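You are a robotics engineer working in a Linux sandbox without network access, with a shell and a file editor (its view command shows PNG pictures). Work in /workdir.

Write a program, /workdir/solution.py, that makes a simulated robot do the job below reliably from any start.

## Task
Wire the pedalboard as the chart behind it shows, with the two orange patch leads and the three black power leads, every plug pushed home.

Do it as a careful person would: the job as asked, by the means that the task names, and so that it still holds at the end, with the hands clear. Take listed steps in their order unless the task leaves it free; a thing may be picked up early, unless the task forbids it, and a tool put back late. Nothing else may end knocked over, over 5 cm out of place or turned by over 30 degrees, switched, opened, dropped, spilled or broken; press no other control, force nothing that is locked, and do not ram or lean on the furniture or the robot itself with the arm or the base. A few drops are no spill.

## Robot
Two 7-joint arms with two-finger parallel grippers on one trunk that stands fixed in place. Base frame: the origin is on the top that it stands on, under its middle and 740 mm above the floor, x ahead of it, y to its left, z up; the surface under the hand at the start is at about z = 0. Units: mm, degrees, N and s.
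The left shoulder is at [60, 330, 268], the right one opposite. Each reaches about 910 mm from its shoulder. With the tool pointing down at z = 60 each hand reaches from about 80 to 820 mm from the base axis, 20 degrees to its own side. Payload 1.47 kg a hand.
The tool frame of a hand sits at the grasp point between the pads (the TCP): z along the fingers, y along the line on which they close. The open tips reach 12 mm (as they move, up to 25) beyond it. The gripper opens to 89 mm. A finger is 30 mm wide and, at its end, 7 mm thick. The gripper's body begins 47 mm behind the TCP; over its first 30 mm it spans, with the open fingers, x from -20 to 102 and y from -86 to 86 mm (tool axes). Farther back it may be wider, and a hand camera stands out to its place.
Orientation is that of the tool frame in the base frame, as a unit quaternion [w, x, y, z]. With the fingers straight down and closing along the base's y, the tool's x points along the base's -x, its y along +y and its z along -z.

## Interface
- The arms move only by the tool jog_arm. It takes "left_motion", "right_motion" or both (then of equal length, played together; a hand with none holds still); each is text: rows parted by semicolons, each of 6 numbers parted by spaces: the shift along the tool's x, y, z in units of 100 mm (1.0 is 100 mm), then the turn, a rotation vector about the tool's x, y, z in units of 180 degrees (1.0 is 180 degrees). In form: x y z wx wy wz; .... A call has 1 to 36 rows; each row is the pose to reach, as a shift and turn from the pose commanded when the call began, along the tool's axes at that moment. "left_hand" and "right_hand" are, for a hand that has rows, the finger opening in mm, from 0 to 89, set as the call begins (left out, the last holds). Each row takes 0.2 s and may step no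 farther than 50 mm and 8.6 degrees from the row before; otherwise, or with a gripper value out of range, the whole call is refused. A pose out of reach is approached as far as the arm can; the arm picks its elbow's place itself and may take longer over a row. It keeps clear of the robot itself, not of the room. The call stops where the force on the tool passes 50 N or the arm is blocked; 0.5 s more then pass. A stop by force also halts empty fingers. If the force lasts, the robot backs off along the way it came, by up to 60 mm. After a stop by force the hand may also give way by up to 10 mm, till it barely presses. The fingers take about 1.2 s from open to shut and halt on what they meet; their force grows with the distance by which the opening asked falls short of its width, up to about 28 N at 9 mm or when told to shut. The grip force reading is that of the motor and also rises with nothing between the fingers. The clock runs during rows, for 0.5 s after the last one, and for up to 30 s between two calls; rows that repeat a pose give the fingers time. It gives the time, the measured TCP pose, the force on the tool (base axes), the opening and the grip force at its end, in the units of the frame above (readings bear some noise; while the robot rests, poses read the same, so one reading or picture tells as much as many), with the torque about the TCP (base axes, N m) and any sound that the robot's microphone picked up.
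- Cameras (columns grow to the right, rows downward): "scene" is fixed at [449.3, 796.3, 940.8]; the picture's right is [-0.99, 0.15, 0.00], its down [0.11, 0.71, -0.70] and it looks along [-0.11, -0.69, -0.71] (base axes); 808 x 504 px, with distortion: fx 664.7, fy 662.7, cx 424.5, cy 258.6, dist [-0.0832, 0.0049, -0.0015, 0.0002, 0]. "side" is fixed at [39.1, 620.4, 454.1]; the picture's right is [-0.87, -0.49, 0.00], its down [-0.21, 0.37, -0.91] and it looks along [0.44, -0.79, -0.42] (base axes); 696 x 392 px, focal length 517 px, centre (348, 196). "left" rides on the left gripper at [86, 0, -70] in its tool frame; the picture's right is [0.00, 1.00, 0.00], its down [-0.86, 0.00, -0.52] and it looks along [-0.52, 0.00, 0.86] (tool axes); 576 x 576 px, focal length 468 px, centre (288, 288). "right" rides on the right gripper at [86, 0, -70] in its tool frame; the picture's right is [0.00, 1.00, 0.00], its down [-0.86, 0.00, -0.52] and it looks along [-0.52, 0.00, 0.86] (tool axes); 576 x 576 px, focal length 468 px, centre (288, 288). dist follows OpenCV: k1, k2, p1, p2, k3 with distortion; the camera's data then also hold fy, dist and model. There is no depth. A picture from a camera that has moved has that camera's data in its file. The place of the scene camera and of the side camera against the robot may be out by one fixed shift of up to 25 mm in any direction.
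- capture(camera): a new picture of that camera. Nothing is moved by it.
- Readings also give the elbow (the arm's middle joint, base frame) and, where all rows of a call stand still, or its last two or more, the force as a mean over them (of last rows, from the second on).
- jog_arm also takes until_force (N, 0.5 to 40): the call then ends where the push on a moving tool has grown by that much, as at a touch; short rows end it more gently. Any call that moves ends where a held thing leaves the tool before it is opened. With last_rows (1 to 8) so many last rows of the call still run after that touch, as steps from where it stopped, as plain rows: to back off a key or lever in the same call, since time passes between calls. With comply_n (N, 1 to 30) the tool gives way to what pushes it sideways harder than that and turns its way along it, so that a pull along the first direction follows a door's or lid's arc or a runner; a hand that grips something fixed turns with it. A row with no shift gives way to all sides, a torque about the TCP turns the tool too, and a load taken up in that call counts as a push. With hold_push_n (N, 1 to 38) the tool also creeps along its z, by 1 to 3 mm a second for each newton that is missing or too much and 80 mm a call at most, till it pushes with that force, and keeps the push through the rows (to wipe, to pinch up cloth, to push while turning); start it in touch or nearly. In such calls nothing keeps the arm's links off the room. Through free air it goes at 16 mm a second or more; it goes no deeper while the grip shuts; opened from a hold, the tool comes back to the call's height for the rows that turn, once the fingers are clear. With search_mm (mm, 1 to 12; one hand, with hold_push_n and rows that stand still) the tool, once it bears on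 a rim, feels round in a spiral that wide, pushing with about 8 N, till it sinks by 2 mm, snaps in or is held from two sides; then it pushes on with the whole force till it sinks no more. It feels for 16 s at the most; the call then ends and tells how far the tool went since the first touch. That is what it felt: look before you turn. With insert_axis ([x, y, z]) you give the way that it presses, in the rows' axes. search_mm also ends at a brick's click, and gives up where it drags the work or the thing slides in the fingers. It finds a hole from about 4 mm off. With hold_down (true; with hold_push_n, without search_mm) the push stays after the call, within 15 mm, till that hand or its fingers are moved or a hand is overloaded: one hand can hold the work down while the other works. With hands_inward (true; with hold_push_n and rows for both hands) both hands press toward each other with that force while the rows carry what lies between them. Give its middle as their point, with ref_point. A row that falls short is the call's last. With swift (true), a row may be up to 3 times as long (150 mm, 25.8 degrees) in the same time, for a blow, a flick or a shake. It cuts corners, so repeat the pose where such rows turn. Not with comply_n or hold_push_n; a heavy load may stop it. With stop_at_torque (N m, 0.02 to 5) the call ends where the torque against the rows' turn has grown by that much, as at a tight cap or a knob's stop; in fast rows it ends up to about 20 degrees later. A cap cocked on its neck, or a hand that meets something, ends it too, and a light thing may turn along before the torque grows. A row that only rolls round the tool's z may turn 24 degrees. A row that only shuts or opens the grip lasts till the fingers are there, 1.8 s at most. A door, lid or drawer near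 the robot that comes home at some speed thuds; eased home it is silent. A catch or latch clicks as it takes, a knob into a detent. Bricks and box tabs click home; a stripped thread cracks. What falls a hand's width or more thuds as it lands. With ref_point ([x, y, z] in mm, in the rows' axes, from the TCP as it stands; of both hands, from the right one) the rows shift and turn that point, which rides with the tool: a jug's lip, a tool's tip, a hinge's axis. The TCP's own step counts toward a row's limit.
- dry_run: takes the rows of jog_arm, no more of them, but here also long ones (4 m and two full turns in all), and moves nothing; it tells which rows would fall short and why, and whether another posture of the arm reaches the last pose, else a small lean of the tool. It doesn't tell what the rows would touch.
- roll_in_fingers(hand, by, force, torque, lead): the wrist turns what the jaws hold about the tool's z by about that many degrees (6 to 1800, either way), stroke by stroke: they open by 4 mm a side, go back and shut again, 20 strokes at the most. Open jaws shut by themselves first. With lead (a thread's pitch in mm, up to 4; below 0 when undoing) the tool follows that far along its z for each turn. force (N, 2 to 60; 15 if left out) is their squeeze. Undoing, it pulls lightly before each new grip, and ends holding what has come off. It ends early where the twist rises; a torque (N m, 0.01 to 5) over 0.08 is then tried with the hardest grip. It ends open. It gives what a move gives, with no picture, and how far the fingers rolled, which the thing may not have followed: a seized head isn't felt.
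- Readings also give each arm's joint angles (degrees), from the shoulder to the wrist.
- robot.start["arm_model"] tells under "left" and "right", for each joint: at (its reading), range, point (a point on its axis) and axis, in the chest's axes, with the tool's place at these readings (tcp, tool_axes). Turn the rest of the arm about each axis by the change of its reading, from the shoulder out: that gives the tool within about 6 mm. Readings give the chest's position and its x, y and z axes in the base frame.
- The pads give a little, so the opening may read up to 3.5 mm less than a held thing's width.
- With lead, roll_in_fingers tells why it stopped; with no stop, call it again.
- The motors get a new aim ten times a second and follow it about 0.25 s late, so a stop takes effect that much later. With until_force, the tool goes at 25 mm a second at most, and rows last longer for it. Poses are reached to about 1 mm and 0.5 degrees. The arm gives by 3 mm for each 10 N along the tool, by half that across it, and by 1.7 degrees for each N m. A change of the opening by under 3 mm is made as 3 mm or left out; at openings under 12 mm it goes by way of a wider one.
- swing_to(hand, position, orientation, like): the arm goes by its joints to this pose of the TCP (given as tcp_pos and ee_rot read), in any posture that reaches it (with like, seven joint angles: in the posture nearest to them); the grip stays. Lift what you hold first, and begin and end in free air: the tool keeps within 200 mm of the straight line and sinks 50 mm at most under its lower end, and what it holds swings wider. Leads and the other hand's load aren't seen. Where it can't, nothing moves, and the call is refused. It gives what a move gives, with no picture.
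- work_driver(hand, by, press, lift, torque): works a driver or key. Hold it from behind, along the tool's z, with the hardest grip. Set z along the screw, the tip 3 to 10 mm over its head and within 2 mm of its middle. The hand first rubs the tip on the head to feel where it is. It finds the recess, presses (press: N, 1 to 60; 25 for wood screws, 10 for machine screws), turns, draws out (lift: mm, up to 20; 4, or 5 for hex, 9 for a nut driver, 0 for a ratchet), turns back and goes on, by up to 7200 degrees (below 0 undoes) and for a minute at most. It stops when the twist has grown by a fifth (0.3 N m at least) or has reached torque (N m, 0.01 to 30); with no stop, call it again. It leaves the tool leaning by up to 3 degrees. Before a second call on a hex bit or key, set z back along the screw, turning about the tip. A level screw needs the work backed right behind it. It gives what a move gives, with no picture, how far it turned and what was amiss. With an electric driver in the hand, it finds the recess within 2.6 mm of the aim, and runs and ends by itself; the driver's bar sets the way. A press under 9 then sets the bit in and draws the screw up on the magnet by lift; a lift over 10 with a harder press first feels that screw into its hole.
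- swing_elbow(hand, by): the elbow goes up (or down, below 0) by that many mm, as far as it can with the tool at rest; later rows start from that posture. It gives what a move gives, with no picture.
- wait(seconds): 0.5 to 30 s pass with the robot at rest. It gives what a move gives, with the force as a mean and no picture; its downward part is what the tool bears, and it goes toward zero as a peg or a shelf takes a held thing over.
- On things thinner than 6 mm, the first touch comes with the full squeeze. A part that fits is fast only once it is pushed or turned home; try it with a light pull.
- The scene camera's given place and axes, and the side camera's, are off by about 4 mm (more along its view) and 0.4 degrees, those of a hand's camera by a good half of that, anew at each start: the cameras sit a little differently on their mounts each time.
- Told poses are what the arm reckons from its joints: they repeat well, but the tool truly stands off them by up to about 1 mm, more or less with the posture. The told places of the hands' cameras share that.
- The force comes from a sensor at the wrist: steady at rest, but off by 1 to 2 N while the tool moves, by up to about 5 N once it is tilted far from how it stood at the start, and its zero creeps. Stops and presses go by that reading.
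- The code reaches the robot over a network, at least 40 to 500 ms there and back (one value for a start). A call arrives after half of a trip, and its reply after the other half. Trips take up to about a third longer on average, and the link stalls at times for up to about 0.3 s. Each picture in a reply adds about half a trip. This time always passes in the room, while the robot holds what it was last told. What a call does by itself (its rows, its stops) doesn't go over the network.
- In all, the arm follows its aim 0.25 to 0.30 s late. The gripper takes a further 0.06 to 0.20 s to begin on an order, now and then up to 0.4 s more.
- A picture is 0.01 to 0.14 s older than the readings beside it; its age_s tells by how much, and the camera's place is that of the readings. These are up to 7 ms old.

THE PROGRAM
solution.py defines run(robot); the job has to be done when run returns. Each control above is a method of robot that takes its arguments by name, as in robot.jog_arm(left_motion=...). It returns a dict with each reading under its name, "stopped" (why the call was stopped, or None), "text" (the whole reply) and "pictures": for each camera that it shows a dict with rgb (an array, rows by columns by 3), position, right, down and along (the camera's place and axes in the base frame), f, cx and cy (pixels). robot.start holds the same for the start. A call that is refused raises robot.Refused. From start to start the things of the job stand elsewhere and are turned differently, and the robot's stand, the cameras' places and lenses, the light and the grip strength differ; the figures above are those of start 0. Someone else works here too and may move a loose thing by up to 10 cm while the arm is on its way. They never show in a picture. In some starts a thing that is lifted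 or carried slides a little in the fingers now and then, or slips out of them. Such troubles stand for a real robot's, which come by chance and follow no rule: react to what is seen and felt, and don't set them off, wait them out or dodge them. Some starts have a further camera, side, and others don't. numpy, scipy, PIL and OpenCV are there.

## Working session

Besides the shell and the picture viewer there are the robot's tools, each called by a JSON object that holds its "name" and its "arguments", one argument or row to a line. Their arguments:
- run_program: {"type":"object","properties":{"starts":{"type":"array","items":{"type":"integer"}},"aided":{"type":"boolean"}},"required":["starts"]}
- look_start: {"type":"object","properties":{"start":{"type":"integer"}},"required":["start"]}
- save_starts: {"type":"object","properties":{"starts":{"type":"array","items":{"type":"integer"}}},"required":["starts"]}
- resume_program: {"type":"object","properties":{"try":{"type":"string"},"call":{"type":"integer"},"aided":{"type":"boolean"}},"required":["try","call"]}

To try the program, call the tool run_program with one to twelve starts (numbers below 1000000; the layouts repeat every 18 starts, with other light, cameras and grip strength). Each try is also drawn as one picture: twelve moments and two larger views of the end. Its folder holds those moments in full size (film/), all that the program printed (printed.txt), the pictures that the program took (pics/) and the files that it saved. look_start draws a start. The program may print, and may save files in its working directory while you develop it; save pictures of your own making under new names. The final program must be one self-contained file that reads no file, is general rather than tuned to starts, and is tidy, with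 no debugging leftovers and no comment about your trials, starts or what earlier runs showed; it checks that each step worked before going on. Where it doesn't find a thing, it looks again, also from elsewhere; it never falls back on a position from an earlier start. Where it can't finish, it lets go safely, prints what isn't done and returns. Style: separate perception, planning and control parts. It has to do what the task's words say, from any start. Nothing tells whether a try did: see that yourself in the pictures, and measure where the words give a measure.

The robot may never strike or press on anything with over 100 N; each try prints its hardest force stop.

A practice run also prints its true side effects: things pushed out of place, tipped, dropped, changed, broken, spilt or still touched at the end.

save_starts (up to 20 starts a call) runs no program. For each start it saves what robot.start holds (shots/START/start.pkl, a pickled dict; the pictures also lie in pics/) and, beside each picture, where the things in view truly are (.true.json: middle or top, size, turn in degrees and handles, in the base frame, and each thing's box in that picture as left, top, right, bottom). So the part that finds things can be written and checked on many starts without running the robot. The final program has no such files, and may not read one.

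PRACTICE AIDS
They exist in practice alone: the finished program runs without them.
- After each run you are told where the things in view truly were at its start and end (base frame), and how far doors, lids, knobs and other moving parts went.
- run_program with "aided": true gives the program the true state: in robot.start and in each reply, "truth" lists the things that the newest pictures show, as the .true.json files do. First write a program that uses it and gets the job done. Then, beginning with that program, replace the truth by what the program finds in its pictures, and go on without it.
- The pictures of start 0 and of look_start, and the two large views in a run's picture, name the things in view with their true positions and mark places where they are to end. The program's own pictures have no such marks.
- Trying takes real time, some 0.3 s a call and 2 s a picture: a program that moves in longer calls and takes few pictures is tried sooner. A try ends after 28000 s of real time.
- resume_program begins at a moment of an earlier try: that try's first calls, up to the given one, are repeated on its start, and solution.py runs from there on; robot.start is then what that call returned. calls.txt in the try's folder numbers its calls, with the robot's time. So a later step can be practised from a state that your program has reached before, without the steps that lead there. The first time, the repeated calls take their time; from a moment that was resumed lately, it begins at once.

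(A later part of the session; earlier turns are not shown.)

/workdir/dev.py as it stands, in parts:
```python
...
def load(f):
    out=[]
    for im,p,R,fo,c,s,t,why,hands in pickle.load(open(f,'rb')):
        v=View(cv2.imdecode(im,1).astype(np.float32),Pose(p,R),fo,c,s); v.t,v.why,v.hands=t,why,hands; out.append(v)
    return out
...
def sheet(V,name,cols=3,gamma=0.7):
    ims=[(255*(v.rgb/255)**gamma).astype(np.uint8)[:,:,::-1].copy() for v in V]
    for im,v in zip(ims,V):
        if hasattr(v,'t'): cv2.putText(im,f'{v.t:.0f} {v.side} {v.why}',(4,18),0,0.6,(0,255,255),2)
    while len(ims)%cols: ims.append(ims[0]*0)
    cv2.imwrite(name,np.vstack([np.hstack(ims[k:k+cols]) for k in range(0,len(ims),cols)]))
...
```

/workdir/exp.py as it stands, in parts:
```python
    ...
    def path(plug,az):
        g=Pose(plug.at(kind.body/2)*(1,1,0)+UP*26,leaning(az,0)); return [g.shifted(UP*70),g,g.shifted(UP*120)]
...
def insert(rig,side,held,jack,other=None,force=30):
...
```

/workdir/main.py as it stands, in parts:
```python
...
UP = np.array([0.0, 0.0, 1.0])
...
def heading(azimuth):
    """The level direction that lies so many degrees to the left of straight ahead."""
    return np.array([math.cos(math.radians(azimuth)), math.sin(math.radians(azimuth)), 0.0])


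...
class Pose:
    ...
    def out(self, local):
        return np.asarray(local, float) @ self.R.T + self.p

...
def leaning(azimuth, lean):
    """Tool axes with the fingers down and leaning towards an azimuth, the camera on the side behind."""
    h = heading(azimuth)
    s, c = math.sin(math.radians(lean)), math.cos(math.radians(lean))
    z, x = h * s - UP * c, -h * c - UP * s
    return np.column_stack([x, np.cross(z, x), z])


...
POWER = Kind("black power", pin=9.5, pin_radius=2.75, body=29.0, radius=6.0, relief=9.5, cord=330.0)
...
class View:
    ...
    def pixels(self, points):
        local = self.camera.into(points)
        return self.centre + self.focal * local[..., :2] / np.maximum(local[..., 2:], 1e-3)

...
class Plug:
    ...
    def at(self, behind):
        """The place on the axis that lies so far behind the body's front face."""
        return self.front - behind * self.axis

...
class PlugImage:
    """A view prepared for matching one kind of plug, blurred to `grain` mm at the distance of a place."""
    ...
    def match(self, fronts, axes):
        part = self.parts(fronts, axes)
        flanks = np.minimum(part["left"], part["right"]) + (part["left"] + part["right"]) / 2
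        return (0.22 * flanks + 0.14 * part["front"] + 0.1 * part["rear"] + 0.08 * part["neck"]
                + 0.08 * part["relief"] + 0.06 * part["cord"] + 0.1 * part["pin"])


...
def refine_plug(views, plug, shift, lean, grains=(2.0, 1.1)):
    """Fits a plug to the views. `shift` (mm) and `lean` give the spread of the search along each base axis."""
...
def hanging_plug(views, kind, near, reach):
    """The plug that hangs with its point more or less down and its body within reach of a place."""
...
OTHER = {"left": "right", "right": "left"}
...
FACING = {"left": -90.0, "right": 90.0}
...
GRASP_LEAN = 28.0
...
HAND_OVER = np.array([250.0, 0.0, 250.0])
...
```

```bash
cd /workdir; for s in 27 24 30; do echo "=== $s"; grep -vE "^___|in-hand error|hanging off|  shut True|\[done\]|  lying|  close|has a plug upright" runs/019_start$s/printed.txt | cut -c1-200; done
```

```text
=== 27
45 s: the board is at [ 347.9 -179.6   64.6], the wall at y = -588
66 s: the right hand has taken up the orange patch lead
199 s:   push True miss [-0.4  2.9 -2.9]  it sank and bears again, or is held fro
200 s: TUNER OUT is plugged
220 s:   push True miss [-0.3 -2.8 -6. ] it sank and bears again, or is held from
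221 s: FUZZ IN is plugged
254 s: the left hand has taken up the black power lead
347 s:   push True miss [-0.8  3.5 -6.4]  it sank and bears again, or is held fro
349 s: supply 12V is plugged
368 s:   push True miss [-0.2 -1.9 -2.9] it sank and bears again, or is held from
370 s: FUZZ 12V is plugged
400 s: the right hand has taken up the orange patch lead
493 s:   push True miss [-0.4  2.4 -3.6]  it sank and bears again, or is held fro
494 s: FUZZ OUT is plugged
516 s:   push True miss [ 0.  -2.2 -2.5] it sank and bears again, or is held from
517 s: ECHO IN is plugged
548 s: the left hand has taken up the black power lead
643 s:   push True miss [-0.4 -0.7 -2.7] it sank and bears again, or is held from
644 s: supply 9V is plugged
666 s:   push True miss [-0.5  1.9 -2.4]  it sank and bears again, or is held fro
667 s: TUNER 9V is plugged
701 s: the left hand has taken up the black power lead
810 s:   push False miss [-0.7  4.2  2.4] 
820 s:   push True miss [-0.3 -0.4 -6.5]  it sank and bears again, or is held fro
821 s: supply 18V is plugged
843 s:   push True miss [-0.2 -1.6 -2.9] it sank and bears again, or is held from
844 s: ECHO 18V is plugged
866 s: FUZZ 12V is empty
884 s:     pull_out/next_step: None heard pop
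887 s:     glide/hang: stopped in row 7 (right hand): the force on the tool passed its limit at 53 N (the reading heard None
887 s: stopped in row 7 (right hand): the force on the tool passed its limit at 53 N (the readings are from after the stop); the commanded pose is now the measured one
887 s: the plug has slipped out of the right hand
932 s: no black power lead is to be seen where a hand can take it
973 s: no black power lead is to be seen where a hand can take it
1015 s: no black power lead is to be seen where a hand can take it
1055 s: no black power lead is to be seen where a hand can take it
standing 8
=== 24
40 s: the board is at [297.1 -79.3  64.2], the wall at y = -485
64 s: the right hand has taken up the orange patch lead
182 s:   push True miss [ 0.7  0.5 -1.8]  it sank and bears again, or is held fro
183 s: TUNER OUT is plugged
205 s:   push True miss [-0.2 -2.  -2.7] it sank and bears again, or is held from
206 s: FUZZ IN is plugged
237 s: the left hand has taken up the black power lead
325 s:   push True miss [ 0.5  0.9 -3.6]  it sank and bears again, or is held fro
326 s: supply 12V is plugged
345 s:   push True miss [ 0.1 -1.9 -5.4] the force on the tool passed its limit a
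346 s: FUZZ 12V is plugged
376 s: the right hand has taken up the orange patch lead
483 s:   push True miss [ 0.2  0.7 -1.9]  it sank and bears again, or is held fro
484 s: FUZZ OUT is plugged
508 s:   push True miss [ 0.1 -2.3 -4.2] it sank and bears again, or is held from
510 s: ECHO IN is plugged
540 s: the left hand has taken up the black power lead
637 s:   push True miss [-0.3 -1.1 -1.6] it sank and bears again, or is held from
638 s: supply 9V is plugged
673 s:   push False miss [0.6 0.6 2.5] 
681 s:   push True miss [ 0.7 -1.2 -3.2]  it sank and bears again, or is held fro
682 s: TUNER 9V is plugged
721 s: the left hand has taken up the black power lead
794 s: the fingers missed the hanging plug
820 s: the fingers missed the hanging plug
844 s:   shut False score 0.46 tilt 13 opening 0.0
847 s: the fingers missed the hanging plug
872 s:   shut False score 0.48 tilt 14 opening 0.0
875 s: the fingers missed the hanging plug
900 s:   shut False score 0.45 tilt 14 opening 0.0
904 s: the fingers missed the hanging plug
929 s:   shut False score 0.48 tilt 15 opening 0.0
932 s: the fingers missed the hanging plug
943 s:     let_go/wire: None heard thud
1008 s: no black power lead is to be seen where a hand can take it
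1048 s: no black power lead is to be seen where a hand can take it
1087 s: no black power lead is to be seen where a hand can take it
1129 s: no black power lead is to be seen where a hand can take it
1171 s: no black power lead is to be seen where a hand can take it
1211 s: no black power lead is to be seen where a hand can take it
standing 8
=== 30
45 s: the board is at [397.3 -79.7  64.4], the wall at y = -486
70 s: the right hand has taken up the orange patch lead
187 s:   push True miss [ 1.3  1.1 -3.1]  it sank and bears again, or is held fro
188 s: TUNER OUT is plugged
209 s:   push True miss [ 0.4 -2.1 -3.6] it sank and bears again, or is held from
211 s: FUZZ IN is plugged
246 s: the left hand has taken up the black power lead
349 s:   push True miss [ 1.   0.7 -1.8]  it sank and bears again, or is held fro
350 s: supply 12V is plugged
373 s:   push True miss [ 0.3 -1.9 -2.6] it sank and bears again, or is held from
374 s: FUZZ 12V is plugged
408 s: the right hand has taken up the orange patch lead
535 s:   push True miss [ 0.9  0.9 -1.7]  it sank and bears again, or is held fro
537 s: FUZZ OUT is plugged
561 s:   push True miss [ 0.5 -1.9 -2.4] it sank and bears again, or is held from
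562 s: ECHO IN is plugged
596 s: the left hand has taken up the black power lead
706 s:   push True miss [ 0.2 -1.5 -3.7] it sank and bears again, or is held from
707 s: supply 9V is plugged
731 s:   push True miss [ 1.1  0.7 -3.5]  it sank and bears again, or is held fro
733 s: TUNER 9V is plugged
771 s: the left hand has taken up the black power lead
882 s:   push True miss [ 0.8 -1.5 -1.9]  it sank and bears again, or is held fro
883 s: supply 18V is plugged
907 s:   push True miss [ 0.2 -1.  -1.8] it sank and bears again, or is held from
909 s: ECHO 18V is plugged
927 s: FUZZ 12V is empty
958 s: the fingers did not get hold of the plug in supply 12V
972 s:     pull_out/next_step: None heard pop
972 s: the plug has slipped out of the right hand
994 s:     pick/next_step: None heard thud
1030 s: the right hand has taken up the black power lead
1037 s:     glide/hang: stopped in row 25 (right hand): the held thing left the tool; the commanded pose is now th heard thud
1037 s: stopped in row 25 (right hand): the held thing left the tool; the commanded pose is now the measured one
1037 s: the plug has slipped out of the right hand
1097 s: the right hand has taken up the black power lead
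1104 s:     glide/hang: stopped in row 23 (right hand): the held thing left the tool; the commanded pose is now th heard thud
1104 s: stopped in row 23 (right hand): the held thing left the tool; the commanded pose is now the measured one
1104 s: the plug has slipped out of the right hand
standing 8
```

```bash
cd /workdir && grep -E "^(7[0-9][0-9]|8[0-4][0-9]) s" runs/019_start24/printed.txt | cut -c1-200; python3 - <<'E'
import sys; sys.path.insert(0,'/workdir')
from dev import *
V=load('runs/019_start24/views.pkl')
sel=[v for v in V if 700<v.t<800]; print([(round(v.t),v.why) for v in sel])
W=load('runs/019_start27/views.pkl'); X=load('runs/019_start30/views.pkl')
ins=[v for v in W if 845<v.t<870]+[v for v in X if 910<v.t<935]
sheet(sel[:2]+sel[-4:],'tmp/a.png',3); sheet(ins,'tmp/b.png',2)
E
```

```text
700 s:   lying 88,73:0.61 84,37:0.60
721 s: the left hand has taken up the black power lead
731 s:   [hung] left in-hand error [-57.4   1.4 111.8] tilt 28 vs 75 opening 3.1
749 s:   hanging off [-2.8 35.4  6.8] tilt 30 score 0.77
758 s:   shut True score 0.77 tilt 30 opening 11.7
758 s: the right hand has a plug upright
785 s:   hanging off [  2.8 -24.5   6.5] tilt 18 score 0.64
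794 s: the fingers missed the hanging plug
810 s:   hanging off [  2.9 -25.7   5.8] tilt 18 score 0.63
820 s: the fingers missed the hanging plug
836 s:   hanging off [  3.4 -26.1   5.6] tilt 17 score 0.64
844 s:   shut False score 0.46 tilt 13 opening 0.0
847 s: the fingers missed the hanging plug
[(700, 'look_from'), (716, 'pick_plug'), (743, 'still_view'), (743, 'still_view'), (747, 'find_hanging'), (749, 'find_hanging'), (756, 'take_hanging'), (758, 'shut_on'), (780, 'still_view'), (780, 'still_view'), (783, 'find_hanging'), (785, 'find_hanging'), (791, 'take_hanging')]
```

View /workdir/tmp/a.png

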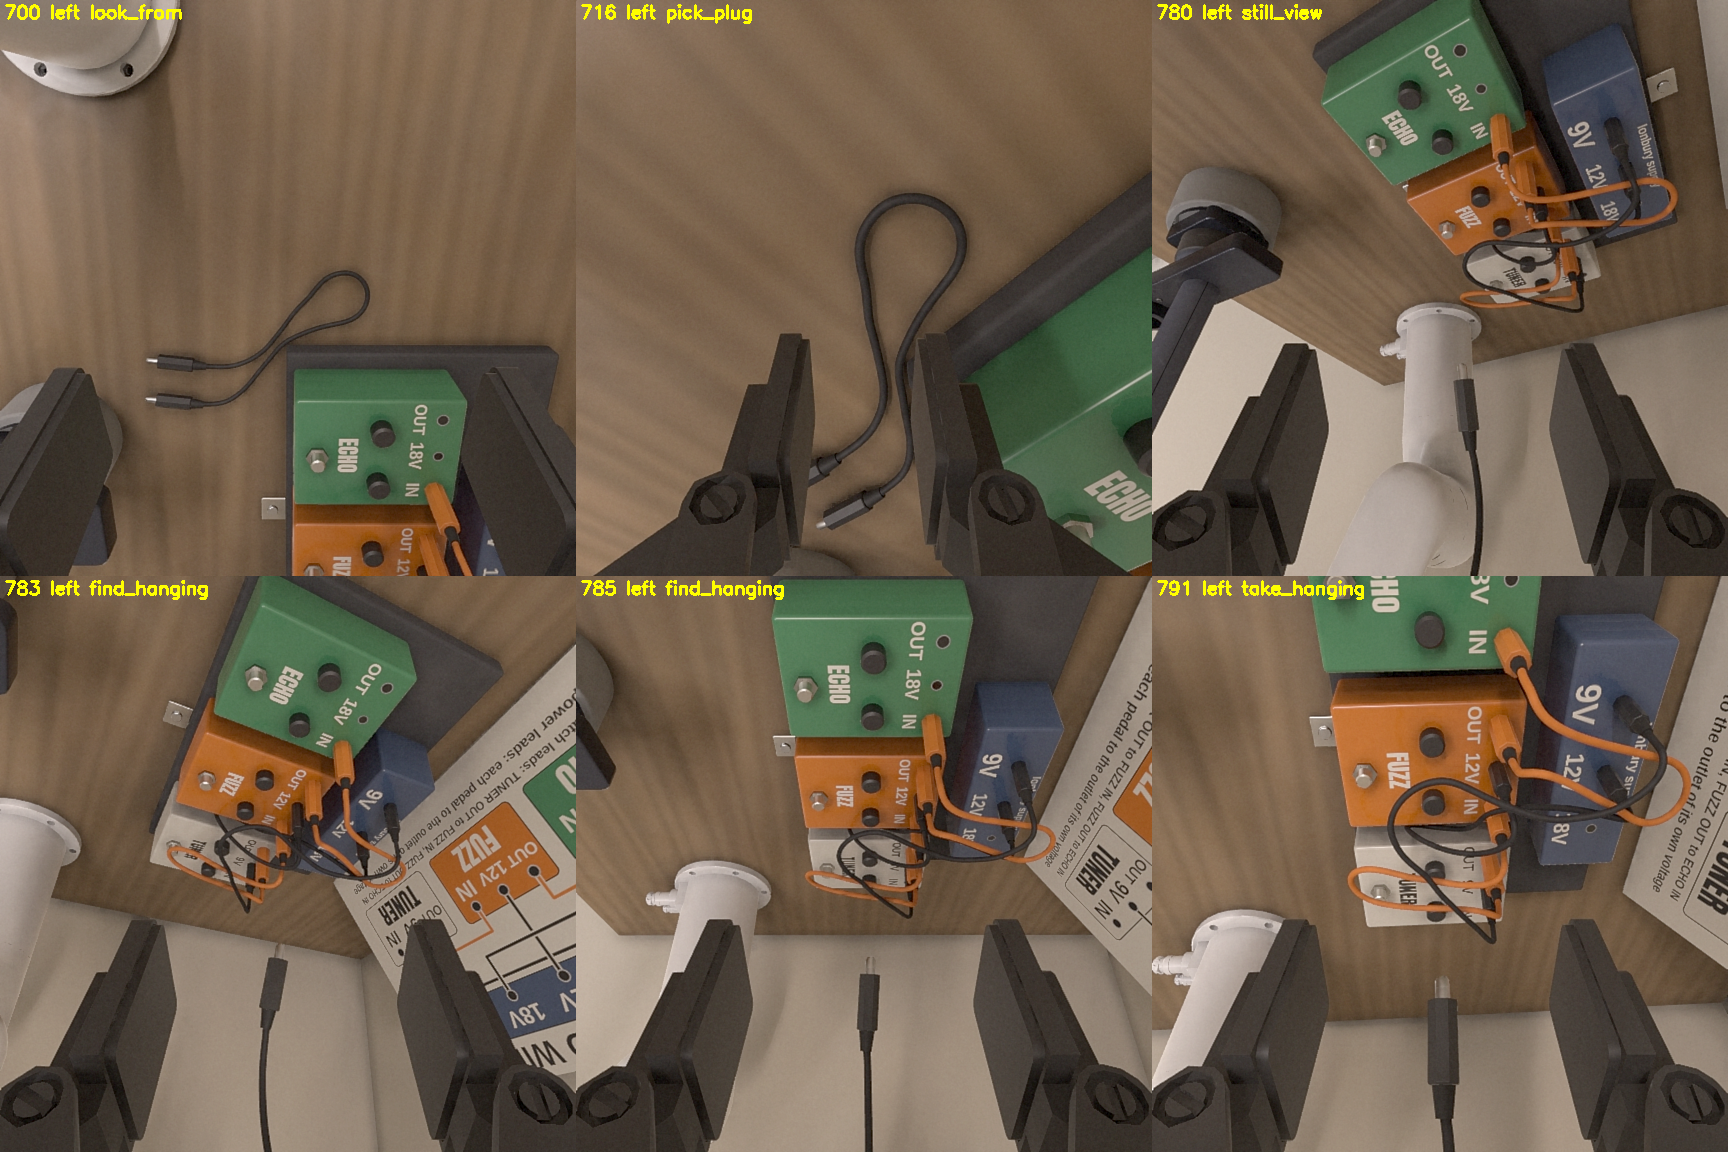

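View /workdir/tmp/b.png

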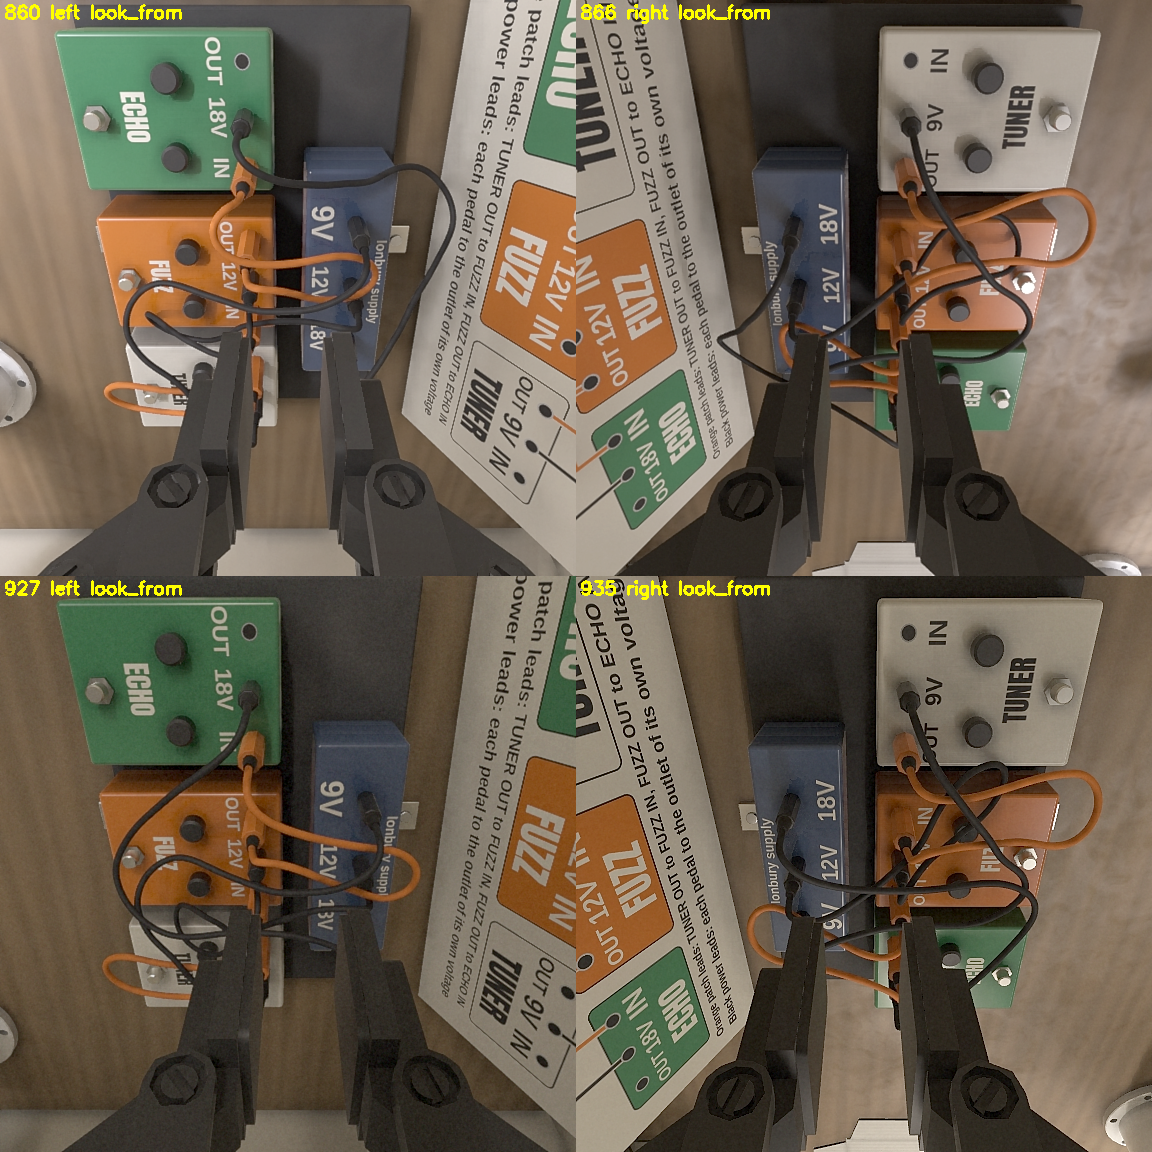

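```bash
cd /workdir && cat > tmp/h1.py <<'E'
import sys; sys.path.insert(0,'/workdir')
from dev import *
V=load('runs/019_start24/views.pkl')
def draw(v,plug,c=(0,255,0)):
    im=(255*(v.rgb/255)**0.7).astype(np.uint8)[:,:,::-1].copy()
    for p in (plug.point,plug.front,plug.at(plug.kind.body),plug.rear): cv2.circle(im,tuple(int(round(a)) for a in v.pixels(p)),2,c,-1)
    return im
rows=[]
for t0,t1 in ((740,757),(779,792)):
    S=[v for v in V if t0<v.t<t1][-4:]
    side=S[0].side; p,R,o,h=S[0].hands[OTHER[side]]
    near=HAND_OVER
    plug=hanging_plug(S[:3],POWER,near,45); print(plug)
    for v in S: print(v.t,v.camera.p,[f'{PlugImage(v,POWER,near,1.0).match(plug.front[None],plug.axis[None])[0]:.2f}'],v.hands[OTHER[side]][0], v.hands[side][0])
    p4=refine_plug(S,plug,(3,3,3),(0.1,0.1,0.1),(3,2,1.0)); print(p4)
    rows.append(np.hstack([draw(v,plug)[250:,130:450] for v in S]))
cv2.imwrite('tmp/a.png',cv2.resize(np.vstack(rows),None,fx=1.5,fy=1.5))
E
python3 tmp/h1.py
```

```text
Plug(kind=Kind(name='black power', pin=9.5, pin_radius=2.75, body=29.0, radius=6.0, relief=9.5, cord=330.0), front=array([248.3,  42.4, 244. ]), axis=array([ 0. ,  0.5, -0.9]), score=0.7713207602500916, down_cord=0.0)
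743.1 [ 366.1 -199.6  344.3] ['0.71'] [250.4  49.9 480.5] [ 313.7 -110.2  319.3]
747.0 [ 150.1 -207.6  344.2] ['0.79'] [250.2  49.8 480.4] [ 195.6 -113.4  319.8]
748.8 [ 251.5 -214.9  329.7] ['0.79'] [250.5  49.9 480.5] [ 251.  -110.7  304.5]
756.0 [247.5 -86.  235.3] ['0.70'] [250.3  49.9 480.5] [246.6  14.6 269.9]
Plug(kind=Kind(name='black power', pin=9.5, pin_radius=2.75, body=29.0, radius=6.0, relief=9.5, cord=330.0), front=array([248.3,  42.1, 244.5]), axis=array([ 0. ,  0.5, -0.9]), score=0.765535831451416, down_cord=0.0)
Plug(kind=Kind(name='black power', pin=9.5, pin_radius=2.75, body=29.0, radius=6.0, relief=9.5, cord=330.0), front=array([252. , -20.3, 243. ]), axis=array([ 0. ,  0.3, -1. ]), score=0.6414629817008972, down_cord=0.0)
779.6 [364.5 202.6 348. ] ['0.58'] [249.2 -67.3 557.3] [311.3 109.6 320.3]
783.0 [146.2 209.6 347.5] ['0.65'] [249.1 -67.2 557.3] [192.8 113.  319.5]
784.8 [248.8 218.3 333. ] ['0.67'] [249.2 -67.3 557.4] [248.8 111.2 305. ]
790.7 [248.7  76.4 334.4] ['0.05'] [249.2 -67.3 557.3] [250.  -20.1 280.2]
Plug(kind=Kind(name='black power', pin=9.5, pin_radius=2.75, body=29.0, radius=6.0, relief=9.5, cord=330.0), front=array([252.2, -22.9, 243.1]), axis=array([ 0. ,  0.2, -1. ]), score=0.48678797483444214, down_cord=0.0)
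```

View /workdir/tmp/a.png

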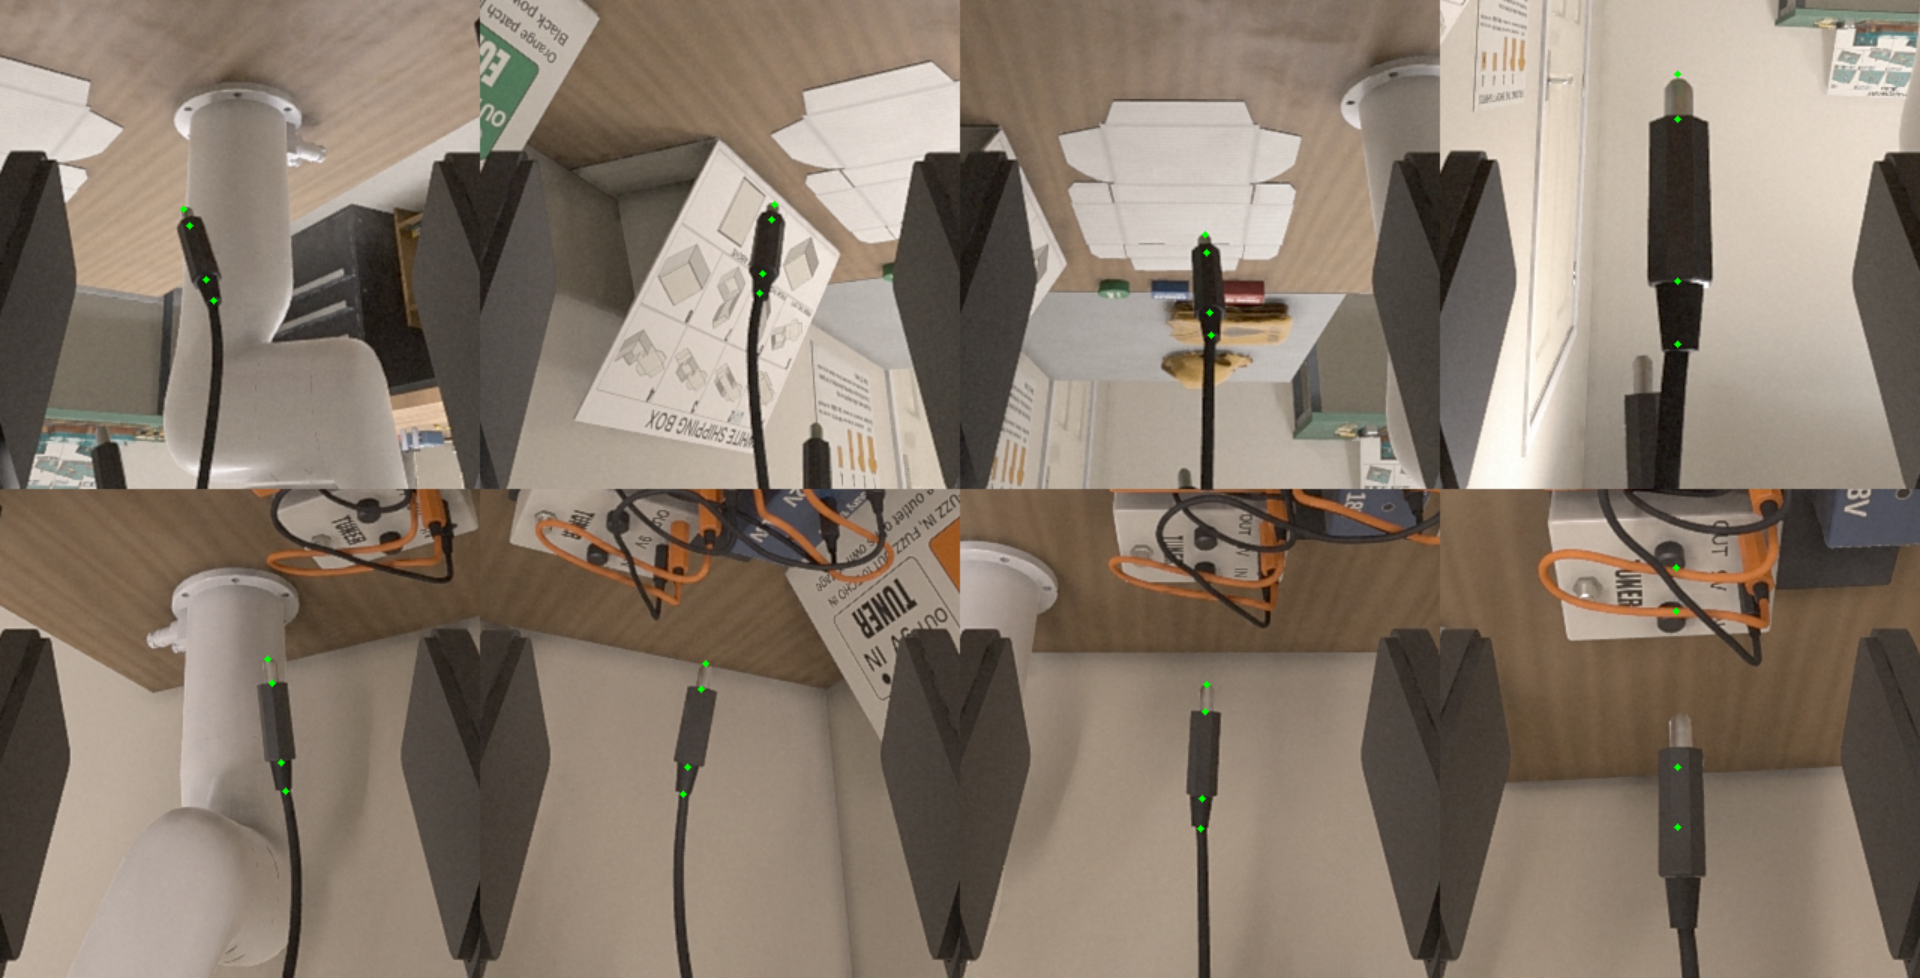

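```bash
cd /workdir && cat > tmp/h2.py <<'E'
import sys; sys.path.insert(0,'/workdir')
from dev import *
import glob
for f in sorted(glob.glob('runs/01[79]_*/views.pkl')):
    V=pickle.load(open(f,'rb')); out=[]
    for im,p,R,fo,c,s,t,why,hands in V:
        if why=='take_hanging':
            Rh=hands[s][1]; ax=Rh@leaning(0,GRASP_LEAN).T@-UP; h=heading(FACING[s])
            out.append(f"{s[0]}{math.degrees(math.asin(-ax@h)):.0f}/{math.degrees(math.asin(ax[0])):.0f}")
    print(f[5:16],' '.join(out))
E
python3 tmp/h2.py; grep -h "  close" runs/019_*/printed.txt | cut -c1-90; grep -h "over\]" runs/019_*/printed.txt | cut -c1-110 | awk '{print}' | sed 's/.*over\] //' | paste - - | head -30
```

```text
017_start0/ l-4/1 r-12/-6 r-4/2 l-12/10 l2/-2 r-13/-5 r-2/3 l-14/9 r-2/-2 l-16/-8
017_start1/ l-5/1 r-13/-6 r-1/8 l-12/-1 l-5/1 r-29/-6 r-3/2 l-15/8
017_start5/ l-4/1 r-12/-6 r-1/1 l-26/4 l-4/-2 r-25/5 r-3/1 l-13/9 r-5/-0 r-3/2 l-15/9
017_start7/ 
019_start24 l-4/1 r-38/-7 r-3/1 l-34/7 l-5/-2 r-16/6 r-3/0 l-35/6 r-30/2 l18/3 l18/3 l17/3 l17/3 l17/3 l17/3
019_start25 l-5/1 r-24/-5 r-3/1 l-15/6 l-4/1 r-23/-6 r-4/1 l-13/8 r-3/1 l-20/6
019_start27 l-4/1 r-15/-4 r-3/2 l-13/8 l8/-17 r-19/33 r-1/4 l-34/-1 r-4/-2 l-15/-5
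019_start30 l-5/1 r-28/-7 r-3/2 l-4/4 l-3/-7 r-20/15 r-3/1 l-28/6 r2/3 l-9/-3
59 s:   close [ 150.9 -369.2    7. ] moved 3.8 score 0.71 way (30, False)
232 s:   close [ 83.3 166.4   6. ] moved 1.0 score 0.53 way (42, False)
372 s:   close [ 273.3 -330.     7. ] moved 3.6 score 0.70 way (15, False)
535 s:   close [152.4 274.3   6. ] moved 0.5 score 0.51 way (42, False)
56 s:   close [ 191.9 -342.4    7. ] moved 2.5 score 0.50 way (30, False)
267 s:   close [159.   -7.1   6. ] moved 0.2 score 0.50 way (0, False)
421 s:   close [ 198.5 -234.3    7. ] moved 1.8 score 0.51 way (30, False)
569 s:   close [209.2 120.1   6. ] moved 0.9 score 0.52 way (0, False)
723 s:   close [238.  214.2   6. ] moved 1.2 score 0.53 way (15, False)
60 s:   close [ 254.3 -502.8    7. ] moved 2.5 score 0.70 way (0, False)
248 s:   close [181.1  14.5   6. ] moved 1.0 score 0.49 way (0, False)
395 s:   close [ 158.7 -342.6    7. ] moved 2.0 score 0.68 way (30, False)
543 s:   close [173.2 172.3   6. ] moved 1.3 score 0.48 way (42, False)
696 s:   close [302.2  53.5   6. ] moved 0.4 score 0.58 way (0, False)
63 s:   close [ 325.6 -413.1    7. ] moved 4.3 score 0.67 way (42, False)
239 s:   close [245.9 106.4   6. ] moved 0.8 score 0.53 way (-18, False)
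402 s:   close [ 169.1 -300.1    7. ] moved 2.7 score 0.69 way (30, False)
590 s:   close [171.8 187.7   6. ] moved 1.3 score 0.55 way (30, False)
765 s:   close [388.2 135.5   6. ] moved 1.3 score 0.60 way (-18, False)
1023 s:   close [ 286.3 -308.3    6. ] moved 1.1 score 0.51 way (-18, True)
1090 s:   close [ 461.4 -339.8    6. ] moved 0.2 score 0.41 way (15, True)
right in-hand error [ 0.2 -0.3  0.4] tilt 0 vs 0 opening 14.0	left in-hand error [-0.3  1.1 -0.5] tilt 1 vs 0 opening 14.0
right in-hand error [-0.4 -0.8 -0.4] tilt 2 vs 0 opening 11.7	left in-hand error [-0.5  0.8  0.4] tilt 1 vs 0 opening 11.7
right in-hand error [ 0.4 -0.1  0.4] tilt 1 vs 0 opening 14.0	left in-hand error [-0.8  0.9 -1. ] tilt 2 vs 0 opening 14.0
left in-hand error [-0.1  0.6  0.2] tilt 1 vs 0 opening 11.7	right in-hand error [ 0.1 -0.4  0.3] tilt 2 vs 0 opening 11.7
right in-hand error [-0.3  0.1  3.1] tilt 1 vs 0 opening 13.9	left in-hand error [ 0.5  0.7 -1.6] tilt 3 vs 0 opening 13.9
right in-hand error [-1.3 -0.3  0.8] tilt 1 vs 0 opening 11.6	left in-hand error [-0.5 -0.  -0.4] tilt 1 vs 0 opening 11.6
right in-hand error [-0.8  0.3  1.9] tilt 0 vs 0 opening 13.9	left in-hand error [ 0.8  0.2 -1.1] tilt 3 vs 0 opening 13.9
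left in-hand error [ 0.1  0.3 -1.2] tilt 1 vs 0 opening 11.6	right in-hand error [-1.6 -0.4  1.4] tilt 1 vs 0 opening 11.6
right in-hand error [-1.6 -0.6  0.6] tilt 0 vs 0 opening 11.6	left in-hand error [-0.2  0.2 -0.3] tilt 1 vs 0 opening 11.6
right in-hand error [ 1.7 -0.  -1.1] tilt 1 vs 0 opening 14.0	left in-hand error [ 0.9  0.5 -2.8] tilt 1 vs 0 opening 14.0
right in-hand error [ 1.3 -1.1 -2.1] tilt 1 vs 0 opening 11.7	left in-hand error [-0.4  0.4 -1.5] tilt 1 vs 0 opening 11.2
right in-hand error [ 1.8 -0.  -2.2] tilt 2 vs 0 opening 14.0	left in-hand error [ 0.9  0.6 -1. ] tilt 1 vs 0 opening 14.0
left in-hand error [-1.1  0.2 -1.5] tilt 0 vs 0 opening 11.7	right in-hand error [ 1.4 -0.7 -1.2] tilt 0 vs 0 opening 11.7
right in-hand error [ 0.9 -1.  -1.2] tilt 0 vs 0 opening 11.2	left in-hand error [-0.7  0.6 -1.8] tilt 1 vs 0 opening 11.7
right in-hand error [-0.5  0.1 -0.6] tilt 0 vs 0 opening 14.1	left in-hand error [ 1.   0.5 -1.3] tilt 4 vs 0 opening 14.1
right in-hand error [-0.6 -0.1 -0.4] tilt 1 vs 0 opening 11.5	left in-hand error [ 0.3  0.6 -0.2] tilt 1 vs 0 opening 11.5
right in-hand error [-0.1  0.3  0.9] tilt 1 vs 0 opening 14.1	left in-hand error [ 0.7 -0.2  0.4] tilt 1 vs 0 opening 13.7
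left in-hand error [-0.7  0.5  0. ] tilt 0 vs 0 opening 11.5	right in-hand error [-0.2  0.6  0.9] tilt 1 vs 0 opening 11.5
right in-hand error [-3.4  0.2  3.1] tilt 1 vs 0 opening 11.5	left in-hand error [-0.   0.2  0.2] tilt 1 vs 0 opening 11.5
```

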